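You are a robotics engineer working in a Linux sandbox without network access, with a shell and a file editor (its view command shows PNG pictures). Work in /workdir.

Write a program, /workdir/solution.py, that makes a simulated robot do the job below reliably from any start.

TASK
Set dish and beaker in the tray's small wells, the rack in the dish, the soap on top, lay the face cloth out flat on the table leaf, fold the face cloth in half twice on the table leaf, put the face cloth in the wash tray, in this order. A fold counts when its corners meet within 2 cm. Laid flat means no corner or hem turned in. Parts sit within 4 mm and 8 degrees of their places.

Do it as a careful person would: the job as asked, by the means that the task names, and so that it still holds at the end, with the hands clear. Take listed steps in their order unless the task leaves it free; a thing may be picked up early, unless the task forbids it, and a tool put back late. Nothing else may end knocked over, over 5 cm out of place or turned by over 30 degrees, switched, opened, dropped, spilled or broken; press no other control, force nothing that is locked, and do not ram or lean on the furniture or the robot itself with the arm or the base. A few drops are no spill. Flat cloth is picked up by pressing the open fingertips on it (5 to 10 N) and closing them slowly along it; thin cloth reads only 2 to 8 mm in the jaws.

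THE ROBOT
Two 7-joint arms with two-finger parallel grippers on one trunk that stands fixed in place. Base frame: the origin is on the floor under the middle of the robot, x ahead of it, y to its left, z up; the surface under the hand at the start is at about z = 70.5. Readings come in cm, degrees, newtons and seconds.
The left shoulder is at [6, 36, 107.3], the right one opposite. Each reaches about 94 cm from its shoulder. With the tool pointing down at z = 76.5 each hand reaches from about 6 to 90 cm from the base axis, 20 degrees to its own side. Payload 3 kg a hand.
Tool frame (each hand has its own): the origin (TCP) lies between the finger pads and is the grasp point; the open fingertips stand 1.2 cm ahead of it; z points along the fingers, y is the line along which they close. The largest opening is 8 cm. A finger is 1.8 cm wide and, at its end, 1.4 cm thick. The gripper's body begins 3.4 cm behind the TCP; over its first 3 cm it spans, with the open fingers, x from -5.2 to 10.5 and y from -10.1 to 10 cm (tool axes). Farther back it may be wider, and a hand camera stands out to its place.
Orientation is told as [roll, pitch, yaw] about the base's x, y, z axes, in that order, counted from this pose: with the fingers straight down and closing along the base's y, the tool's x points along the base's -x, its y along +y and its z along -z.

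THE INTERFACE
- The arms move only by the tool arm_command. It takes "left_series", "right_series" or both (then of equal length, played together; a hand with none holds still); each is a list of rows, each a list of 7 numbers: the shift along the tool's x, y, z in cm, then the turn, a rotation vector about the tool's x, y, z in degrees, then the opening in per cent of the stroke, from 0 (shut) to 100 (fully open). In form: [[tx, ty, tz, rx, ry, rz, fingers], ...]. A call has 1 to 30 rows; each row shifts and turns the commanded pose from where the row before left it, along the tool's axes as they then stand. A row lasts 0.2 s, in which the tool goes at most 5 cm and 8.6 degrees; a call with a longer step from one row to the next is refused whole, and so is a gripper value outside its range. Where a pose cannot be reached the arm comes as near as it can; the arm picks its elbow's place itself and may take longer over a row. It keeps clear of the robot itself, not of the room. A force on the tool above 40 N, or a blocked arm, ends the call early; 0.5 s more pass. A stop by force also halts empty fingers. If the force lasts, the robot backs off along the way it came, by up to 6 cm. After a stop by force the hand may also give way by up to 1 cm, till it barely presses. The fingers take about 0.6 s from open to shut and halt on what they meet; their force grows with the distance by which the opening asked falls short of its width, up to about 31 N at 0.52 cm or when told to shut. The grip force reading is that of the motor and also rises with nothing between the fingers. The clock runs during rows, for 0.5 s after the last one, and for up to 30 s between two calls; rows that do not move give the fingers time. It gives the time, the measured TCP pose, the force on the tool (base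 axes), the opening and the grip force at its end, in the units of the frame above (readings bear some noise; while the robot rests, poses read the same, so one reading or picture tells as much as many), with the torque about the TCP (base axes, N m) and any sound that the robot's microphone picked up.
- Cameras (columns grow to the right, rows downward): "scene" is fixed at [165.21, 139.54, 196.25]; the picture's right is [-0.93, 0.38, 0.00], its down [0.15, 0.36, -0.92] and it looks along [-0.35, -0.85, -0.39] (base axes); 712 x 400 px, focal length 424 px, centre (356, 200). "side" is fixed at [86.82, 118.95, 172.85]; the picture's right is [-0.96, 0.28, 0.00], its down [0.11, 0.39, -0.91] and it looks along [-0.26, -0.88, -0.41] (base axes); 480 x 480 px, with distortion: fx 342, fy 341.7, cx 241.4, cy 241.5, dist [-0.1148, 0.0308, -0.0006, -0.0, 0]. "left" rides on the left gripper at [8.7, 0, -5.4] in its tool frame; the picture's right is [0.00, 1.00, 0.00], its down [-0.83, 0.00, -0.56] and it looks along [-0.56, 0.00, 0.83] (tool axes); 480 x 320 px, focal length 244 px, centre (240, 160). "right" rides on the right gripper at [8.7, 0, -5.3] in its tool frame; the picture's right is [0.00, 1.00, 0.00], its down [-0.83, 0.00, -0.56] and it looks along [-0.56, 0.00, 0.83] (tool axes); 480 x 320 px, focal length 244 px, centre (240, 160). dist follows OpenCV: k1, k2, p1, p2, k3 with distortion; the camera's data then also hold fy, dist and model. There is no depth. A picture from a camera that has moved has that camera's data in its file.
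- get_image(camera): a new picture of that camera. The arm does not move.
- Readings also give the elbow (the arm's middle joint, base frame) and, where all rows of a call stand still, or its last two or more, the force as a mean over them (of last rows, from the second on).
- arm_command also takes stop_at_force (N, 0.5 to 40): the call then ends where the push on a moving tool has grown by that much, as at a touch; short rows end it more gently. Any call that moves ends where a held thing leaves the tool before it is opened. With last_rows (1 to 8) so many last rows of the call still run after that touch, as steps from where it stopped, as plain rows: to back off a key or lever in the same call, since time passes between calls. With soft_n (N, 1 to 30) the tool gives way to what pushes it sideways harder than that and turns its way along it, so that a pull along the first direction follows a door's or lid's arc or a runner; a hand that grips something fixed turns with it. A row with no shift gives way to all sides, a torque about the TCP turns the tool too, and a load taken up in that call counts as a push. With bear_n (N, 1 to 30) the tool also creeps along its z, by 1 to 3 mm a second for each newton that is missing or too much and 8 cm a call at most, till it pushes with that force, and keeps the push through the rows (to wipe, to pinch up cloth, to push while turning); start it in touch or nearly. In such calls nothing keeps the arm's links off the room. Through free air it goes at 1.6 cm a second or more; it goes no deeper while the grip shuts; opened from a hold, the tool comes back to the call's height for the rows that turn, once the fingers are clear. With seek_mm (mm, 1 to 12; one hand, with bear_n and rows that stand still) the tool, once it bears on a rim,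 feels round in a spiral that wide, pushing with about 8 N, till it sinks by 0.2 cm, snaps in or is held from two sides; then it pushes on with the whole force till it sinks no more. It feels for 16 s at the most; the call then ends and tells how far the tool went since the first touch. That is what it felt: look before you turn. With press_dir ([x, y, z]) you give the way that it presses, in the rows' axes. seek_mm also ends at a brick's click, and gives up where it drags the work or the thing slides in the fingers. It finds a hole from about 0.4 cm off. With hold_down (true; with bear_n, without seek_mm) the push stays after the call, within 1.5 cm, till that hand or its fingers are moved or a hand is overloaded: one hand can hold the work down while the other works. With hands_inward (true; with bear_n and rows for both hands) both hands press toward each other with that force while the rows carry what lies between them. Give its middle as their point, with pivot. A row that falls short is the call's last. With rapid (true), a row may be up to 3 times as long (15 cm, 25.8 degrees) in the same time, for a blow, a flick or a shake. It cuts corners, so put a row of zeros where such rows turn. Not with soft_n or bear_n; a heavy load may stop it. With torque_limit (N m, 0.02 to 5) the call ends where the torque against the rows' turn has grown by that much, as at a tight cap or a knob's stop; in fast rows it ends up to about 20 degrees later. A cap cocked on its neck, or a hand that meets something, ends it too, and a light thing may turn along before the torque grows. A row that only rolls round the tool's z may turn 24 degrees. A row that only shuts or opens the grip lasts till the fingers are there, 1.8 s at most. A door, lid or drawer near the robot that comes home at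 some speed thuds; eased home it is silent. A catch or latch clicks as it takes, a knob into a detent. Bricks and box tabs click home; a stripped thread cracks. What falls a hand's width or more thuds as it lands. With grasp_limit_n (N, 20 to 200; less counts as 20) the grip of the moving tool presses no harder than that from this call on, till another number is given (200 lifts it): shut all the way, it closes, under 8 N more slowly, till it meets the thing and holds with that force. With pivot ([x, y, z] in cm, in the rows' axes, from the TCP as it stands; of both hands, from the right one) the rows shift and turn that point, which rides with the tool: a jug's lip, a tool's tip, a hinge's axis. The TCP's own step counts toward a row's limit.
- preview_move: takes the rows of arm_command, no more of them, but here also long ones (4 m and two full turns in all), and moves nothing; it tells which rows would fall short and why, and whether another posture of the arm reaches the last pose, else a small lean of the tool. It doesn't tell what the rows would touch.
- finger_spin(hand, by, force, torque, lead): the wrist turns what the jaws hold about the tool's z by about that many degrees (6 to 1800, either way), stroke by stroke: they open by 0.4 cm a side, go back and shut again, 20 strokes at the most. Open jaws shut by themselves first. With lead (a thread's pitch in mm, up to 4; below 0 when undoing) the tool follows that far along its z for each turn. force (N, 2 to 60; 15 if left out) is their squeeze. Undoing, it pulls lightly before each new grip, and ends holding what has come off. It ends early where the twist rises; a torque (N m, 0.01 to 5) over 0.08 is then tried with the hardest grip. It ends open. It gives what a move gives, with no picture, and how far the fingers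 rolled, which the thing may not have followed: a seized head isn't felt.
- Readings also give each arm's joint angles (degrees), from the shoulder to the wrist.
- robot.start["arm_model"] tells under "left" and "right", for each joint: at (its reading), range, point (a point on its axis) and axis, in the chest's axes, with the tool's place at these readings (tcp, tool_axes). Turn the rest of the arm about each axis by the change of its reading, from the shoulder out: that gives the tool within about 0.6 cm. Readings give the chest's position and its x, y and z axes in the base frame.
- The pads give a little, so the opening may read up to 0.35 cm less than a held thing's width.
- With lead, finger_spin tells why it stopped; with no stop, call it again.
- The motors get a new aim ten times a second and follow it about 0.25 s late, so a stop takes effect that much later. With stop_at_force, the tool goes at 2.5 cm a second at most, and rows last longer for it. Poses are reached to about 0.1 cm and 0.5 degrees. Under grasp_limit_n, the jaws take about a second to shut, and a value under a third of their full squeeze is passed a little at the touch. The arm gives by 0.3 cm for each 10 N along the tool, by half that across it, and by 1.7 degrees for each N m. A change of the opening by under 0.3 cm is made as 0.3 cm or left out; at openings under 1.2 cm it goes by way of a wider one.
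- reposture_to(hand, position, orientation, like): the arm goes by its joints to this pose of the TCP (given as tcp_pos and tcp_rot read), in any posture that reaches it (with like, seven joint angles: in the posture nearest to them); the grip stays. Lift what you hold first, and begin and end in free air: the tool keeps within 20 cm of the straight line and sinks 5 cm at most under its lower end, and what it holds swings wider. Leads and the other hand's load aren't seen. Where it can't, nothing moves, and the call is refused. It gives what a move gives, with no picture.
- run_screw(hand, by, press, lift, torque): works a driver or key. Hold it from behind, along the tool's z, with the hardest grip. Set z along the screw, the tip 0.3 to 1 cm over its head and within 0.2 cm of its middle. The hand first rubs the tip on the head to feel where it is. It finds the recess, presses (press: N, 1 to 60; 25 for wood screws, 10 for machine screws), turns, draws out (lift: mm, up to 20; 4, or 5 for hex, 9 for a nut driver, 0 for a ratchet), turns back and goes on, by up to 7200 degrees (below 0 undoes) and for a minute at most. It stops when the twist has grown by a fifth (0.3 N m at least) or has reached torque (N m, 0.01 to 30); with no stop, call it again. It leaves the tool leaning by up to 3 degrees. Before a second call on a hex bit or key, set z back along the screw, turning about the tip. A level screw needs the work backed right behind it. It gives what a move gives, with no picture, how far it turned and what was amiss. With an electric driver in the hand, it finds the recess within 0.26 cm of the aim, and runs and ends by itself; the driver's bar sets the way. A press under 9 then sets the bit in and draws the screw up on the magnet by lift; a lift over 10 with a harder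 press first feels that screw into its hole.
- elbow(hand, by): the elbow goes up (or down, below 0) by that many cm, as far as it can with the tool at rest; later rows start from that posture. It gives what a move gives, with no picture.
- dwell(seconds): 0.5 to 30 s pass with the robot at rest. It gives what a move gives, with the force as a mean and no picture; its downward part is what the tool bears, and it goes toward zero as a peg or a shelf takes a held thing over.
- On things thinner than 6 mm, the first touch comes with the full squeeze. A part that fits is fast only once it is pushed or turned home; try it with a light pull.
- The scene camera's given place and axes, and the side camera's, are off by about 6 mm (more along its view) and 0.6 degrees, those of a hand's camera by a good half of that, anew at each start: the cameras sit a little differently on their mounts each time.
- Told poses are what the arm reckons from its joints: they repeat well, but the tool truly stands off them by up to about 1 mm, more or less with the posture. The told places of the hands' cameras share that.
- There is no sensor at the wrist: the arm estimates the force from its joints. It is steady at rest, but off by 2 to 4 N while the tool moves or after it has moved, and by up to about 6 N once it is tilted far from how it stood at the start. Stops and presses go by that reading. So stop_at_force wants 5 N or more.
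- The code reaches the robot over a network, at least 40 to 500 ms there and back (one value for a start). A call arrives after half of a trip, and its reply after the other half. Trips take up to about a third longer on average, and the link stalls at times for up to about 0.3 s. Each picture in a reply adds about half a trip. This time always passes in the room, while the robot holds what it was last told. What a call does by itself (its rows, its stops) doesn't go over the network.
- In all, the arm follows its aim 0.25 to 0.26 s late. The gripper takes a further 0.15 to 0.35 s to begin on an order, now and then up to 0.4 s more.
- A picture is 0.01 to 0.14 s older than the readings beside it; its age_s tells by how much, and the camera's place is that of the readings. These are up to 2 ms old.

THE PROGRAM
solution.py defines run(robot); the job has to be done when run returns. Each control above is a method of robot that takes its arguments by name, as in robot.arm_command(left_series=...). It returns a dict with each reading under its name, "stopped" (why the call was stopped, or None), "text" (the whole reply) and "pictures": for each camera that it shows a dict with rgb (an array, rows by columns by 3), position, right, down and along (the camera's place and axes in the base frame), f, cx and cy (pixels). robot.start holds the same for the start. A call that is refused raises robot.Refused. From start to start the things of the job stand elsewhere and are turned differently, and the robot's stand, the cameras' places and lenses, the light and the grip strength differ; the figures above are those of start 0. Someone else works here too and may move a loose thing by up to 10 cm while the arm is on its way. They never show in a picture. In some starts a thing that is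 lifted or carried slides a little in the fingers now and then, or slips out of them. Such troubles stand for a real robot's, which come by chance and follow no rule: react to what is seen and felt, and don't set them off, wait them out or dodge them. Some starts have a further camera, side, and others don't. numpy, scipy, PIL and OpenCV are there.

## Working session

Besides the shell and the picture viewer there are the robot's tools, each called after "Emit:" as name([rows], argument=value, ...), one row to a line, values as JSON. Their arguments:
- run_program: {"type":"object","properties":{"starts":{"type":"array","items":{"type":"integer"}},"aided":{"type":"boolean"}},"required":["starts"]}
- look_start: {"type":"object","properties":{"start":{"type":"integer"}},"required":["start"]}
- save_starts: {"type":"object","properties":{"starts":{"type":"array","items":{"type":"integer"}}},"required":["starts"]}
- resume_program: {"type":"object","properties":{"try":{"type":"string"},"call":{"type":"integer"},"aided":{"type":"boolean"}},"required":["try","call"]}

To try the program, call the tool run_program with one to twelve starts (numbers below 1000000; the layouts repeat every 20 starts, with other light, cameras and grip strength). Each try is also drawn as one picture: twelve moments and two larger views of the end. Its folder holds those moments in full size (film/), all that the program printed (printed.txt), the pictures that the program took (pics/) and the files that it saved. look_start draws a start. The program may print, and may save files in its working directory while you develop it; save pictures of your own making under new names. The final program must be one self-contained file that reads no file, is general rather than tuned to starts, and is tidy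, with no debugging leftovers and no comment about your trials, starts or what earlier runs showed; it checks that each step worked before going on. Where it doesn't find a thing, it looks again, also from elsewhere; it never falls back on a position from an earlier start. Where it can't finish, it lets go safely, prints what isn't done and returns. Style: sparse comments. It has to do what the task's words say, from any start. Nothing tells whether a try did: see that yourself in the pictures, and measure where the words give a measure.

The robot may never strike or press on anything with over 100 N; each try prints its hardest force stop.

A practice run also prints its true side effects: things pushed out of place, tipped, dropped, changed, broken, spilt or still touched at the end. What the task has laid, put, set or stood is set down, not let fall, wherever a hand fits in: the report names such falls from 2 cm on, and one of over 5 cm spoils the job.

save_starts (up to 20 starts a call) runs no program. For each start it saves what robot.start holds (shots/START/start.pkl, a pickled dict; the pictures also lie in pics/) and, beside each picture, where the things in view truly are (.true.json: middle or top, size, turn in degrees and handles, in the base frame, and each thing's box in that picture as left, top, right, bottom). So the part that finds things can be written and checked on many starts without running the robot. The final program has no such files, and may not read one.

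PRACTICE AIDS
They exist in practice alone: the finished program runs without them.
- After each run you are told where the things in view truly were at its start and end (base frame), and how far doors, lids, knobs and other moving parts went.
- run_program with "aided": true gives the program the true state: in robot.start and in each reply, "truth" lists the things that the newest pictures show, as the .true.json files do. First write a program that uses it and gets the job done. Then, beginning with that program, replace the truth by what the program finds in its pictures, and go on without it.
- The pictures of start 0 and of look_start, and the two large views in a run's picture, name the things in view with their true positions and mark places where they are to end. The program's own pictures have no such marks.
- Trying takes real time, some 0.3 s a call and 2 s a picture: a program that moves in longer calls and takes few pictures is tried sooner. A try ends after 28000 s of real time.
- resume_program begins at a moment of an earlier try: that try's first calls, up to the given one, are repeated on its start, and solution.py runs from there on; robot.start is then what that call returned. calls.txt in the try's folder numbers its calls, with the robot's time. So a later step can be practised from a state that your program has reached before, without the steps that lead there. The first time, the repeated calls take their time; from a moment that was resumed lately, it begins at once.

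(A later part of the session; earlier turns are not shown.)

View /workdir/v/a.png

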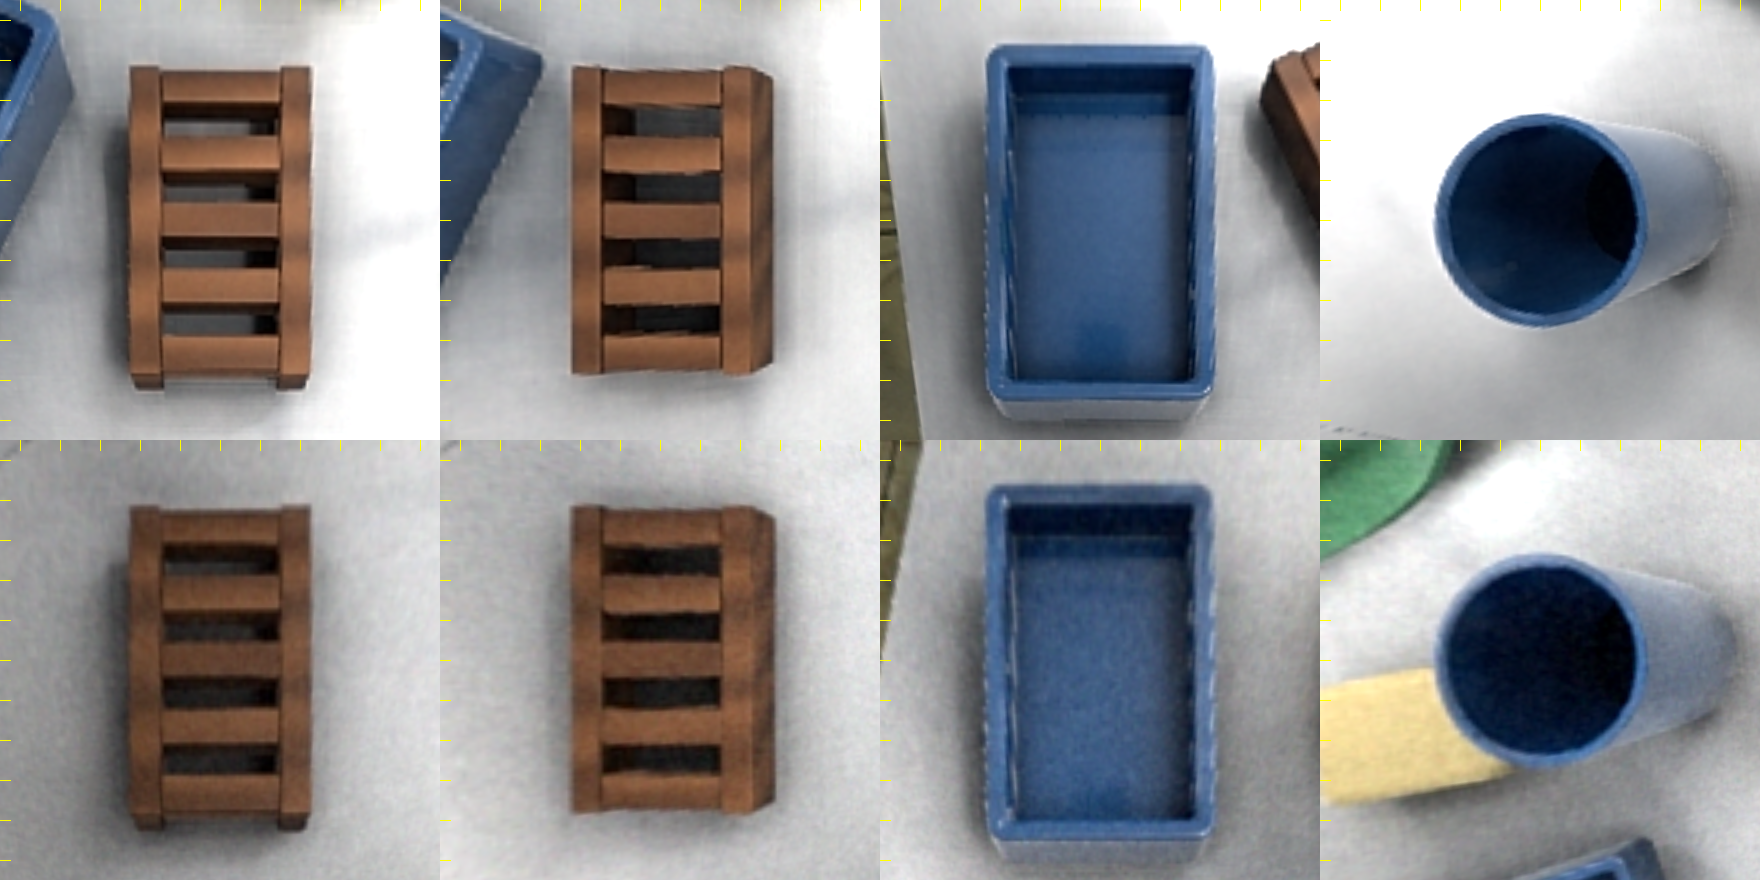

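```bash
cd /workdir && ls . src runs && cat src/00_head.py src/10_vision.py
```

```text
.:
cstat.py
dev.py
lm.py
mont.py
pics
runs
shots
solution.py
src
start0
t1.py
t2.py
t3.py
tools_list.py
v

runs:
002_start0
003_start1
003_start14
003_start7
003_start9
004_start10
004_start17
005_start5
005_start7

src:
00_head.py
10_vision.py
20_motion.py
base0.py
devwrap.py
e1.py
e2.py
e3.py
e4.py
"""Set up the wash tray: seat the small parts, then spread, fold and stow the face cloth.

Lengths are in cm and angles in degrees, in the robot's base frame.
"""
from collections import namedtuple
from itertools import product

import cv2
import numpy as np
from scipy import ndimage
from scipy.optimize import least_squares
from scipy.spatial.transform import Rotation

TABLE = 70.5
HANDS = ("left", "right")
SIDE = {"left": 1.0, "right": -1.0}
OTHER = {"left": "right", "right": "left"}
UP = np.array([0.0, 0.0, 1.0])

STROKE = 8.0
TIP = 1.25
CAMERA_AT = np.array([8.7, 0.0, -5.35])
CAMERA_ALONG = np.array([-0.562, 0.0, 0.827])
CAMERA_DOWN = np.array([-0.827, 0.0, -0.562])
NADIR_PITCH = 34.0

Shape = namedtuple("Shape", "name colour length width height corner bevel glossy")
TRAY = Shape("tray", "tan", 29.0, 21.0, 2.0, 1.1, 0.1, False)
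DISH = Shape("dish", "blue", 9.0, 5.8, 2.4, 0.5, 0.1, True)
BEAKER = Shape("beaker", "blue", 5.4, 5.4, 8.0, 2.7, 0.05, True)
RACK = Shape("rack", "brown", 7.8, 4.6, 1.6, 0.15, 0.08, False)
SOAP = Shape("soap", "yellow", 6.8, 4.2, 2.2, 0.5, 0.4, False)

# Hue (angle of log B/G against log R/G), its tolerance, and the least saturation.
COLOURS = {
    "blue": (143, 32, 0.22),
    "green": (-147, 30, 0.2),
    "yellow": (-73, 14, 0.2),
    "tan": (-61, 13, 0.28),
    "brown": (-36, 18, 0.24),
}


class Failed(Exception):
    """A step that could not be completed."""


def unit(v):
    v = np.asarray(v, float)
    return v / max(np.linalg.norm(v), 1e-9)


def dist(a, b):
    return float(np.linalg.norm(np.asarray(a)[:2] - np.asarray(b)[:2]))


def heading(v):
    return float(np.degrees(np.arctan2(v[1], v[0])))


def direction(angle):
    return np.array([np.cos(np.radians(angle)), np.sin(np.radians(angle))])


def across(v):
    return np.array([-v[1], v[0]])


def wrap(angle, period=360.0):
    return (angle + period / 2) % period - period / 2


def at(xy, z):
    return np.array([xy[0], xy[1], z], float)


def turn(axis, angle):
    return Rotation.from_rotvec(unit(axis) * np.radians(angle)).as_matrix()


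def tool_axes(yaw=0.0, pitch=0.0, roll=0.0):
    angles = Rotation.from_euler("xyz", [roll, pitch, yaw], degrees=True)
    return angles.as_matrix() @ np.diag([-1.0, 1.0, -1.0])


class Pose:
    """Where a rigid thing is: the middle of its underside, and its axes."""

    def __init__(self, foot, axes):
        self.foot = np.array(foot, float)
        self.axes = turn(UP, axes) if np.isscalar(axes) else axes

    @property
    def yaw(self):
        return heading(self.axes[:, 0])

    @property
    def tilt(self):
        return float(np.degrees(np.arccos(np.clip(self.axes[2, 2], -1, 1))))

    def point(self, local):
        return self.foot + np.asarray(local, float) @ self.axes.T

    def nudged(self, delta):
        spin = Rotation.from_rotvec(np.radians(delta[3:])).as_matrix()
        return Pose(self.point(delta[:3]), self.axes @ spin)


# ---------------------------------------------------------------- pictures

def balanced(rgb):
    """The picture scaled so that the grey table reads (1, 1, 1)."""
    image = rgb.astype(np.float32)
    coarse = cv2.blur(image, (5, 5))[::3, ::3].reshape(-1, 3) + 1
    chroma = np.log(coarse[:, [0, 2]] / coarse[:, [1]])
    bright = coarse[:, 1] > np.percentile(coarse[:, 1], 30)
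    cast, grey = np.zeros(2), bright
    for radius in (0.25, 0.15, 0.08, 0.05):
        near = bright & (np.linalg.norm(chroma - cast, axis=1) < radius)
        if near.sum() > 50:
            cast, grey = np.median(chroma[near], axis=0), near
    white = np.median(coarse[grey, 1]) * np.exp([cast[0], 0, cast[1]])
    return image / white.astype(np.float32)


def sample(image, uv):
    """Bilinear samples of an image at an array of (column, row) points."""
    grid = uv.reshape(uv.shape[0], -1, 2).astype(np.float32)
    values = cv2.remap(image, grid, None, cv2.INTER_LINEAR)
    return values.reshape(uv.shape[:-1] + image.shape[2:])


class View:
    """A hand camera's picture. `mount` is that camera's shared, calibrated correction."""

    def __init__(self, picture, mount, gap):
        self.mount = mount
        self.told_place = np.array(picture["position"], float)
        told = np.array([picture["right"], picture["down"], picture["along"]], float).T
        self.told_axes = Rotation.from_matrix(told).as_matrix()
        self.focal = picture["f"]
        self.centre = np.array([picture["cx"], picture["cy"]]) - 0.5
        self.image = balanced(picture["rgb"])
        self.smooth = cv2.GaussianBlur(self.image, (0, 0), 0.9) + 0.02
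        red, green, blue = np.log(self.smooth).transpose(2, 0, 1)
        self.hue = np.degrees(np.arctan2(blue - green, red - green))
        self.saturation = np.hypot(blue - green, red - green)
        rows, columns = np.indices(self.hue.shape)
        fingers = (rows > self.centre[1] + 56) & (abs(columns - self.centre[0]) > 12.5 * gap - 18)
        self.clear = (~fingers).astype(np.float32)
        self.clear[:2] = self.clear[-2:] = self.clear[:, :2] = self.clear[:, -2:] = 0
        self.maps = {}

    def frame(self):
        spin = Rotation.from_rotvec(np.radians(self.mount[3:])).as_matrix()
        return self.told_place + self.told_axes @ self.mount[:3], self.told_axes @ spin

    @property
    def place(self):
        return self.frame()[0]

    def project(self, points):
        place, axes = self.frame()
        local = (np.asarray(points, float) - place) @ axes
        return self.centre + self.focal * local[..., :2] / np.maximum(local[..., 2:], 0.5)

    def colour(self, name):
        """How much each pixel has the named colour, from 0 to 1."""
        if name not in self.maps:
            hue, tolerance, least = COLOURS[name]
            fit = np.clip(2.0 - 1.5 * abs(wrap(self.hue - hue)) / tolerance, 0, 1)
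            fit *= np.clip(2.0 * self.saturation / least - 1.5, 0, 1)
            if name == "yellow":
                fit *= np.clip((self.smooth[..., 0] - 0.55) * 6, 0, 1)
            self.maps[name] = fit.astype(np.float32)
        return self.maps[name]

    def grey(self):
        return np.clip(2.5 - self.saturation / 0.08, 0, 1).astype(np.float32)


class Grid:
    """A top view of a patch of the table: rows run along x, columns along y."""

    def __init__(self, low, high, step):
        self.low, self.step = np.array(low[:2], float), step
        shape = np.ceil((np.array(high[:2]) - self.low) / step).astype(int) + 1
        self.xy = self.low + step * np.indices(shape).transpose(1, 2, 0)

    def cell(self, xy):
        return (np.asarray(xy)[..., :2] - self.low) / self.step

    def pixels(self, view, z):
        return view.project(np.dstack([self.xy, np.full(self.xy.shape[:2], z)]))

    def merge(self, views, z, channel):
        """Mean of a channel over the views at height z, and how many views see each cell."""
        total = count = 0.0
        for view in views:
            uv = self.pixels(view, z)
            seen = sample(view.clear, uv)
            total, count = total + seen * sample(channel(view), uv), count + seen
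        return total / np.maximum(count, 1e-3), count


# ---------------------------------------------------------------- rigid things

def outline(shape):
    """Points round the shape's plan, set in by its bevel, and their outward normals."""
    radius = shape.corner - shape.bevel
    half = np.array([shape.length, shape.width]) / 2 - shape.corner
    if half.max() < 0.01:
        normals = direction(np.arange(0, 360, 6.0)).T
        return radius * normals, normals
    points, normals = [], []
    for k, sign in product((0, 1), (1, -1)):
        normal = sign * np.eye(2)[k]
        reach = half[1 - k] - 0.15
        for s in np.linspace(-reach, reach, int(np.clip(7 * reach, 12, 36))):
            points.append(normal * (half[k] + radius) + s * np.eye(2)[1 - k])
            normals.append(normal)
    return np.array(points), np.array(normals)


def visible_edge(view, shape, pose):
    """The outline as this view sees it, in the thing's own axes, with image normals."""
    plan, normals = outline(shape)
    eye = (view.place - pose.foot) @ pose.axes
    wall_shows = ((eye[:2] - plan) * normals).sum(axis=1) > shape.bevel
    z = np.where(wall_shows & (not shape.glossy), shape.bevel, shape.height - shape.bevel)
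    local = np.c_[plan, z]
    uv = view.project(pose.point(local))
    along = view.project(pose.point(local + 0.05 * np.c_[across(normals.T).T, 0 * z])) - uv
    outward = across(along.T).T / np.maximum(np.linalg.norm(along, axis=1, keepdims=True), 1e-9)
    rim = view.project(pose.point(local + 0.05 * np.c_[normals, 0 * z])) - uv
    outward *= np.sign((outward * rim).sum(axis=1, keepdims=True))
    bulge = view.focal * shape.bevel / np.linalg.norm(eye - local, axis=1)
    return local, outward, bulge[:, None] * outward


def match_edge(view, shape, pose, reach):
    """Find the thing's edge within `reach` pixels of where the pose puts it."""
    local, outward, bulge = visible_edge(view, shape, pose)
    uv = view.project(pose.point(local)) + bulge
    steps = np.arange(-reach - 3, reach + 3.1, 0.5)
    line = uv[:, None] + steps[:, None] * outward[:, None]
    aside = across(outward.T).T[:, None]
    profile = sum(sample(view.image, line + k * aside) for k in (-1, 0, 1)) / 3
    profile = ndimage.gaussian_filter1d(profile, 1.2, axis=1)
    warmth = (profile[..., 0] - profile[..., 2]) * (-1 if shape.colour == "blue" else 1)
    own, clear = sample(view.colour(shape.colour), line), sample(view.clear, line)
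    slope = np.linalg.norm(profile[:, 7:-5] - profile[:, 5:-7], axis=2)
    slope += 2 * np.clip(warmth[:, 5:-7] - warmth[:, 7:-5], -0.02, None)
    inside = np.maximum(own[:, :-12], own[:, 2:-10])
    outside = np.maximum(1 - own[:, 12:], np.clip(8 * (warmth[:, 2:-10] - warmth[:, 10:-2]), 0, 1))
    score = slope * (inside > 0.4) * (outside > 0.6) * (warmth[:, 2:-10] > warmth[:, 10:-2] + 0.015)
    rows, best = np.arange(len(uv)), score[:, 1:-1].argmax(axis=1) + 1
    before, peak, after = (slope[rows, best + k] for k in (-1, 0, 1))
    shift = np.clip((after - before) / np.maximum(2 * (2 * peak - before - after), 1e-6), -1, 1)
    offset = steps[6:-6][best] + 0.5 * shift
    seen = clear[:, len(steps) // 2] > 0.99
    found = seen & (score[rows, best] > 0.05) & (clear[rows, best + 6] > 0.99)
    target = uv + offset[:, None] * outward - bulge
    return local[found], outward[found], target[found], offset[found], int(seen.sum())


def fit(pairs, poses, free=(0, 1, 5), mounts=(), reaches=(7, 4, 2.5), spread=None):
    """Fit poses (by shape) and camera mounts to the edges seen in (view, shape) pairs."""
    shapes, free = list(poses), list(free)
    spread = np.array([3, 3, 3, 20, 20, 20] if spread is None else spread, float)

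    def apply(x):
        for k, mount in enumerate(mounts):
            mount[:] = x[len(shapes) * len(free) + 6 * k:][:6]
        moved = {}
        for k, shape in enumerate(shapes):
            delta = np.zeros(6)
            delta[free] = x[k * len(free):][:len(free)]
            moved[shape] = poses[shape].nudged(delta)
        return moved

    def residuals(x, matches):
        now = apply(x)
        misses = [((view.project(now[shape].point(local)) - target) * outward).sum(axis=1)
                  for view, shape, (local, outward, target, _, _) in matches]
        return np.concatenate(misses + [x / scale])

    scale = np.concatenate([spread[free]] * len(shapes) + [np.full(6, 0.3)] * len(mounts))
    x = np.concatenate([np.zeros(len(shapes) * len(free))] + [m.copy() for m in mounts])
    for reach in reaches:
        now = apply(x)
        matches = [(view, shape, match_edge(view, shape, now[shape], reach)) for view, shape in pairs]
        for softness in (reach / 2, reach / 6):
            x = least_squares(residuals, x, args=(matches,), loss="cauchy", f_scale=softness,
                              x_scale=scale, max_nfev=8).x
    return apply(x)


def support(views, shape, pose, within=1.3):
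    """The share of the outline in view that lies on a matching edge, and the share in view."""
    matches = [match_edge(view, shape, pose, 3) for view in views]
    seen = sum(m[4] for m in matches)
    hits = sum(int((abs(m[3]) < within).sum()) for m in matches)
    return hits / max(seen, 1), max(m[4] for m in matches) / len(outline(shape)[0])


def footprint(shape, yaw, xy, margin=0.0):
    """Which of the offsets xy lie within the shape's plan, grown by a margin."""
    local = np.stack([xy @ direction(yaw), xy @ direction(yaw + 90)], axis=-1)
    half = np.array([shape.length, shape.width]) / 2 - shape.corner
    return np.linalg.norm(np.maximum(abs(local) - half, 0), axis=-1) < shape.corner + margin


def candidates(views, shape, low, high, base, count=3):
    """Likely poses on a level at height `base`, from a top view of the thing's colour."""
    step = 0.8 if shape is TRAY else 0.3
    size = int((np.hypot(shape.length, shape.width) / 2 + 1.5) / step)
    grid = Grid(np.array(low[:2]) - size * step, np.array(high[:2]) + size * step, step)
    top = base + shape.height
    colour, seen = grid.merge(views, top, lambda v: v.colour(shape.colour))
    if shape.colour == "blue":
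        dark, _ = grid.merge(views, top, lambda v: v.colour("blue") * (v.saturation > 0.85))
        colour = (colour + dark) / 2 if shape is BEAKER else colour - 0.3 * dark
    colour = (colour * (seen > 0.5)).astype(np.float32)
    offsets = step * (np.indices((2 * size + 1,) * 2).transpose(1, 2, 0) - size)
    yaws = [0] if shape is BEAKER else range(0, 180, 10)
    scores = []
    for yaw in yaws:
        body = footprint(shape, yaw, offsets)
        ring = footprint(shape, yaw, offsets, 1.4) & ~body
        kernel = body / body.sum() - 0.7 * ring / ring.sum()
        scores.append(cv2.filter2D(colour, -1, kernel.astype(np.float32)))
    scores = np.array(scores)
    scores[:, :size] = scores[:, -size:] = scores[:, :, :size] = scores[:, :, -size:] = -1
    found = []
    while len(found) < count and scores.max() > 0.2:
        k, i, j = np.unravel_index(scores.argmax(), scores.shape)
        found.append((scores[k, i, j], Pose(at(grid.xy[i, j], base), float(yaws[k]))))
        scores[:, np.linalg.norm(grid.xy - grid.xy[i, j], axis=2) < 0.45 * shape.width] = -1
    return found


def detect(views, shape, low, high, base=TABLE, least=0.5, within=1.3):
    """The thing's pose within a box of the table, or None."""
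    best, best_score = None, 0.0
    for likeness, guess in candidates(views, shape, low, high, base):
        pose = fit([(view, shape) for view in views], {shape: guess}, reaches=(9, 5, 3))[shape]
        share, shown = support(views, shape, pose, within)
        if share >= least and shown > 0.5 and share + likeness > best_score:
            best, best_score = pose, share + likeness
    return best
```

```bash
cd /workdir && cat src/20_motion.py src/devwrap.py src/e4.py dev.py lm.py mont.py
```

```text
# ---------------------------------------------------------------- arms

def shoulder(hand):
    return np.array([6.0, 36.0 * SIDE[hand], 107.3])


def twist(hand, position, axes):
    """The tool's yaw, unwrapped to the side on which the wrist joint can get there."""
    middle = heading(position - shoulder(hand)) - 45 * SIDE[hand]
    return middle + wrap(heading(axes[:, 1]) - 90 - middle)


def strain(hand, position, axes):
    """Below 0 where the arm reaches the pose with room to spare; grows with the shortfall."""
    z = axes[:, 2]
    flange = position - 20.7 * z
    back = shoulder(hand) - flange
    stretch = np.linalg.norm(back - 8.8 * unit(back - (back @ z) * z))
    roll = twist(hand, position, axes) - heading(position - shoulder(hand)) + 45 * SIDE[hand]
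    return max(stretch - 69.0, 24.0 - stretch, (abs(roll) - 148) / 3)


def blend(hand, start, end, share):
    """A pose part of the way between two, turning the way round that the wrist allows."""
    yaws = [twist(hand, *pose) for pose in (start, end)]
    first, last = (turn(UP, -yaw) @ pose[1] for yaw, pose in zip(yaws, (start, end)))
    swing = Rotation.from_matrix(last @ first.T).as_rotvec()
    lean = Rotation.from_rotvec(share * swing).as_matrix()
    axes = turn(UP, yaws[0] + share * (yaws[1] - yaws[0])) @ lean @ first
    return start[0] + share * (end[0] - start[0]), axes


def angle_between(first, second):
    return float(np.degrees(Rotation.from_matrix(first.T @ second).magnitude()))


def camera_pose(target, yaw, pitch, distance):
    """The tool pose that shows a point a little above the picture's middle."""
    axes = tool_axes(yaw, pitch)
    camera = target - distance * (axes @ (CAMERA_ALONG - 0.12 * CAMERA_DOWN))
    return camera - axes @ CAMERA_AT, axes


class Arms:
    """Moves, grips and pictures in base coordinates."""

    def __init__(self, robot):
        self.robot = robot
        self.state = dict(robot.start)
        self.opening = {hand: self.gap(hand) for hand in HANDS}
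        self.mounts = {hand: np.zeros(6) for hand in HANDS}

    def pose(self, hand):
        roll, pitch, yaw = self.state[hand + "_tcp_rot"]
        return np.array(self.state[hand + "_tcp_pos"], float), tool_axes(yaw, pitch, roll)

    def gap(self, hand):
        return self.state[hand + "_finger_gap"]

    def force(self, hand):
        return np.array(self.state[hand + "_force"], float)

    def look(self, hand):
        picture = self.robot.get_image(camera=hand)["pictures"][hand]
        return View(picture, self.mounts[hand], self.gap(hand))

    def send(self, rows, **options):
        """Play rows; False if something ended them early."""
        for first in range(0, len(next(iter(rows.values()))), 30):
            series = {hand + "_series": r[first:first + 30] for hand, r in rows.items()}
            try:
                self.state.update(self.robot.arm_command(**series, **options))
            except self.robot.Refused as refusal:
                raise Failed(f"a move was refused: {refusal}")
            if self.state["stopped"]:
                return False
        return True

    def percent(self, hand):
        return float(np.clip(100 * self.opening[hand] / STROKE, 0, 100))

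    def move(self, paths, speed=4.5, ease=1.0, settle=0, **options):
        """Take hands along equally long lists of poses, at `speed` cm a row.

        Returns whether they all arrived.
        """
        paths = {hand: [self.pose(hand)] + list(path) for hand, path in paths.items()}
        legs = 1e-3
        for hand, path in paths.items():
            legs = np.maximum(legs, [
                max(np.linalg.norm(b[0] - a[0]) / speed,
                    angle_between(a[1], blend(hand, a, b, 0.1)[1]) / 0.75)
                for a, b in zip(path, path[1:])])
        knots = np.r_[0, np.cumsum(legs)]
        count = int(np.ceil(knots[-1] + ease))
        pace = np.minimum(1, np.minimum(np.arange(1, count + 1), np.arange(count, 0, -1)) / (ease + 1))
        while knots[-1] > pace.sum():
            pace = np.insert(pace, len(pace) // 2, min(1, pace.max() + 1 / (ease + 1)))
        places = np.interp(np.cumsum(pace) / pace.sum() * knots[-1], knots, np.arange(len(knots)))
        rows = {}
        for hand, path in paths.items():
            rows[hand], (position, axes) = [], path[0]
            for place in np.r_[places, [places[-1]] * settle]:
                leg = min(int(place), len(path) - 2)
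                goal, goal_axes = blend(hand, path[leg], path[leg + 1], place - leg)
                spin = Rotation.from_matrix(axes.T @ goal_axes).as_rotvec(degrees=True)
                rows[hand].append([*map(float, (goal - position) @ axes), *map(float, spin),
                                   self.percent(hand)])
                position, axes = goal, goal_axes
        return self.send(rows, **options) and all(
            np.linalg.norm(self.pose(hand)[0] - path[-1][0]) < 1.2
            and angle_between(self.pose(hand)[1], path[-1][1]) < 4 for hand, path in paths.items())

    def grip(self, openings, rows=3, **options):
        """Bring the fingers to these openings (cm) evenly over so many rows."""
        series = {hand: [] for hand in openings}
        for hand, opening in openings.items():
            for self.opening[hand] in np.linspace(self.gap(hand), opening, rows + 1)[1:]:
                series[hand].append([0.0] * 6 + [self.percent(hand)])
        return self.send(series, **options)

    def shift(self, shifts, **options):
        return self.move({hand: [(self.pose(hand)[0] + by, self.pose(hand)[1])]
                          for hand, by in shifts.items()}, **options)

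    def travel(self, goals, height=TABLE + 13, **options):
        """Go to poses with empty hands, keeping above `height` on the way."""
        paths = {}
        for hand, (goal, goal_axes) in goals.items():
            position, axes = self.pose(hand)
            paths[hand] = [(at(position, max(position[2], height)), axes),
                           (at(goal, max(goal[2], height)), goal_axes), (goal, goal_axes)]
        return self.move(paths, **options)


import pickle, time, sys
_T0=time.time()
_look=Arms.look
def _tag():
    f=sys._getframe(2); n=[]
    while f and len(n)<2:
        if f.f_code.co_name not in('<lambda>','<listcomp>'): n.append(f.f_code.co_name)
        f=f.f_back
    return '-'.join(n[::-1])
def look(self,hand):
    r=dict(self.robot.get_image(camera=hand)); self.n=getattr(self,'n',-1)+1
    r['last']={k:v for k,v in self.state.items() if k not in('pictures','truth')}; r['mount']=self.mounts[hand].copy()
    r['truth']=[t for t in r.get('truth',[]) if t['name'] not in('cotton wipe','small drawer')]
    self.truth=r['truth']
    pickle.dump(r,open('L%03d_%s_%s.pkl'%(self.n,hand[0],_tag()),'wb'))
    log('look',self.n,hand,_tag(),[(t['own_corners'],t['lies_open'],t['top_z']) for t in r['truth'] if t['name']=='face cloth'] if CLOTHLOG[0] else '')
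    return View(r['pictures'][hand],self.mounts[hand],self.gap(hand))
Arms.look=look
CLOTHLOG=[False]
_LOG=open('log.txt','a')
def log(*a):
    print(*[np.round(x,2).tolist() if isinstance(x,(np.ndarray,float)) else x for x in a],file=_LOG,flush=True)
_send=Arms.send
def send(self,rows,**o):
    ok=_send(self,rows,**o); s=self.state
    log('  t%.0f'%s['clock'],_tag(),len(next(iter(rows.values()))),o or '',*[(h[0],s[h+'_tcp_pos'],s[h+'_tcp_rot'],s[h+'_force'],s[h+'_finger_gap']) for h in rows],(s['stopped'] or '')[:90],*[l for l in s['text'].split('\n') if any(k in l for k in('sound','short','heard','reach'))])
    return ok
Arms.send=send
def true_thing(arms,name,key='centre'):
    for t in arms.truth:
        if t['name']==name and key in t: return t
def run(robot):
    a=Arms(robot); a.truth=robot.start['truth']
    T={s:Pose(at(true_thing(a,n)['centre'],TABLE),true_thing(a,n)['yaw']+(90. if s is TRAY else 0.)) for s,n in {TRAY:'wash tray',DISH:'soap dish',RACK:'soap rack',SOAP:'bar of soap',BEAKER:'beaker'}.items()}
    a.travel({'right':(np.array([42,-50,102.]),tool_axes(0)),'left':camera_pose(np.array([57,15,TABLE]),0,34,49)})
    V=[a.look('left')]
    c=T[TRAY].foot
    for off,yaw,pitch,d in(((4,0,0),0,20,30),((0,0,0),-90,20,30),((2,0,0),-170,5,34)):
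        a.travel({'left':camera_pose(c+off,yaw,pitch,d)}); V.append(a.look('left'))
    tray=fit([(v,TRAY) for v in V],{TRAY:T[TRAY]},mounts=[a.mounts['left']],reaches=(10,5,3,2))[TRAY]
    print(tray.foot,tray.yaw,a.mounts['left'])
    for s,loc,z,bite,rim in((BEAKER,(10.4,-5.7),71.1,3.0,72.5),(DISH,(10.4,4.04),71.1,1.2,72.5),(RACK,(10.4,4.04),71.5,0.85,73.5),(SOAP,(10.4,4.04),73.1,1.4,73.5)):
        p=T[s]; yaw=-90+wrap(p.yaw+90,180) if s is not BEAKER else -90
        a.opening['left']=STROKE
        a.travel({'left':(at(p.foot,TABLE+s.height+7),tool_axes(yaw))})
        v=a.look('left'); q=detect([v],s,p.foot-5,p.foot+5); print(s.name,q.foot-p.foot)
        zg=TABLE+s.height-bite+TIP
        a.opening['left']=s.width+1
        a.move({'left':[(at(q.foot,zg+bite+1.2),tool_axes(yaw))]}); a.look('left')
        a.move({'left':[(at(q.foot,zg),tool_axes(yaw))]},speed=.5,ease=0,stop_at_force=7); a.look('left')
        a.grip({'left':0},rows=5); a.look('left')
        g=tray.point([*loc,0]); dz=zg-TABLE
        a.move({'left':[(at(q.foot,81+dz),tool_axes(yaw)),(at(g,81+dz),tool_axes(-90)),(at(g,rim+2.5+dz),tool_axes(-90))]},speed=3); a.look('left')
        a.move({'left':[(at(g,rim+1+dz),tool_axes(-90))]},speed=1); a.look('left')
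        end=max(z+dz,rim+.1+TIP)
        a.move({'left':[(at(g,end),tool_axes(-90))]},speed=.25,ease=0,stop_at_force=6); a.look('left')
        print('end',end,a.pose('left')[0],a.force('left'),a.gap('left'))
        a.grip({'left':s.width+1},rows=3); a.look('left')
        a.shift({'left':UP*3}); a.look('left')
        a.opening['left']=STROKE
        a.shift({'left':UP*6}); a.look('left')
import pickle,glob,json,time,numpy as np,cv2
exec(open('src/00_head.py').read()); exec(open('src/10_vision.py').read())
from mont import mont
def load(f,mount):
    r=pickle.load(open(f,'rb')); h=next(iter(r['pictures']))
    v=View(r['pictures'][h],mount,r['last'][h+'_finger_gap']); v.r=r; v.f=f
    return v
NAMES={TRAY:'wash tray',DISH:'soap dish',RACK:'soap rack',SOAP:'bar of soap',BEAKER:'beaker'}
def truth(s):
    out={}
    for f in glob.glob(f'shots/{s%20}/pics/*.true.json'):
        for t in json.load(open(f))['things']:
            for sh,n in NAMES.items():
                if t['name']==n and 'centre' in t: out[sh]=Pose(at(t['centre'],70.5),t['yaw']+(90. if sh is TRAY else 0.))
    return out
def show(v,poses,k=2):
    im=cv2.resize(np.clip(v.image[...,::-1]*130,0,255).astype(np.uint8),None,fx=k,fy=k,interpolation=cv2.INTER_CUBIC)
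    for sh,p in poses.items():
        if p is None: continue
        l,o,b=visible_edge(v,sh,p)
        for u in v.project(p.point(l))+b: cv2.circle(im,tuple(np.clip(np.round((u+.5)*k-.5),-99,9999).astype(int).tolist()),0,(0,0,255),-1)
        l,o,t,off,n=match_edge(v,sh,p,3)
        for u,e in zip(t,off):
            if abs(e)>1.3: cv2.circle(im,tuple(np.round((u+.5)*k-.5).astype(int).tolist()),1,(0,255,255),-1)
    return im
import sys,pickle,glob,os,cv2,numpy as np
from mont import mont
out,cols,scale=sys.argv[1],int(sys.argv[2]),float(sys.argv[3])
ims=[];lab=[]
for f in sys.argv[4:]:
    r=pickle.load(open(f,'rb')); p=next(iter(r['pictures'].values()))
    im=p['rgb'][...,::-1].copy()
    im=np.clip(im*(110/max(40,np.percentile(im,70))),0,255).astype(np.uint8)
    for t in r.get('truth',[]):
        if t['name']=='face cloth':
            for k,c in enumerate(t['own_corners']):
                d=np.array(c)-p['position']; z=d@p['along']
                if z>0:
                    u=(int(p['cx']+p['f']*(d@p['right'])/z),int(p['cy']+p['f']*(d@p['down'])/z))
                    cv2.circle(im,u,5,(0,0,255),1); cv2.putText(im,str(k),(u[0]+5,u[1]-5),0,0.4,(0,0,255),1)
    ims.append(im); lab.append(os.path.basename(os.path.dirname(f))[4:]+' '+os.path.basename(f)[:-4])
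mont(ims,out,cols,scale,lab)
import sys,cv2,numpy as np
def mont(files,out,cols=4,scale=1.0,labels=None):
    ims=[cv2.imread(f) if isinstance(f,str) else f for f in files]
    h=max(i.shape[0] for i in ims); w=max(i.shape[1] for i in ims)
    rows=(len(ims)+cols-1)//cols
    H,W=int(h*scale),int(w*scale)
    M=np.zeros((rows*H,cols*W,3),np.uint8)
    for k,i in enumerate(ims):
        i=cv2.resize(i,None,fx=scale,fy=scale,interpolation=cv2.INTER_CUBIC if scale>1 else cv2.INTER_AREA)[:H,:W].copy()
        if labels: cv2.putText(i,str(labels[k]),(3,14),0,0.5,(0,255,255),1)
        M[k//cols*H:k//cols*H+i.shape[0],k%cols*W:k%cols*W+i.shape[1]]=i
    cv2.imwrite(out,M)
if __name__=='__main__':
    import os
    out,cols,scale=sys.argv[1],int(sys.argv[2]),float(sys.argv[3])
    mont(sys.argv[4:],out,cols,scale,[os.path.basename(f) for f in sys.argv[4:]])
```

```bash
cd /workdir && ls runs/005_start7 | head -60 && python3 lm.py v/a.png 2 1.6 runs/005_start7/L009* runs/005_start7/L019* runs/005_start7/L029* runs/005_start7/L039*
```

```text
L000_l_<module>-run.pkl
L001_l_<module>-run.pkl
L002_l_<module>-run.pkl
L003_l_<module>-run.pkl
L004_l_<module>-run.pkl
L005_l_<module>-run.pkl
L006_l_<module>-run.pkl
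L007_l_<module>-run.pkl
L008_l_<module>-run.pkl
L009_l_<module>-run.pkl
L010_l_<module>-run.pkl
L011_l_<module>-run.pkl
L012_l_<module>-run.pkl
L013_l_<module>-run.pkl
L014_l_<module>-run.pkl
L015_l_<module>-run.pkl
L016_l_<module>-run.pkl
L017_l_<module>-run.pkl
L018_l_<module>-run.pkl
L019_l_<module>-run.pkl
L020_l_<module>-run.pkl
L021_l_<module>-run.pkl
L022_l_<module>-run.pkl
L023_l_<module>-run.pkl
L024_l_<module>-run.pkl
L025_l_<module>-run.pkl
L026_l_<module>-run.pkl
L027_l_<module>-run.pkl
L028_l_<module>-run.pkl
L029_l_<module>-run.pkl
L030_l_<module>-run.pkl
L031_l_<module>-run.pkl
L032_l_<module>-run.pkl
L033_l_<module>-run.pkl
L034_l_<module>-run.pkl
L035_l_<module>-run.pkl
L036_l_<module>-run.pkl
L037_l_<module>-run.pkl
L038_l_<module>-run.pkl
L039_l_<module>-run.pkl
L040_l_<module>-run.pkl
L041_l_<module>-run.pkl
L042_l_<module>-run.pkl
L043_l_<module>-run.pkl
calls.txt
film
film.png
log.txt
pics
printed.txt
solution.py
```

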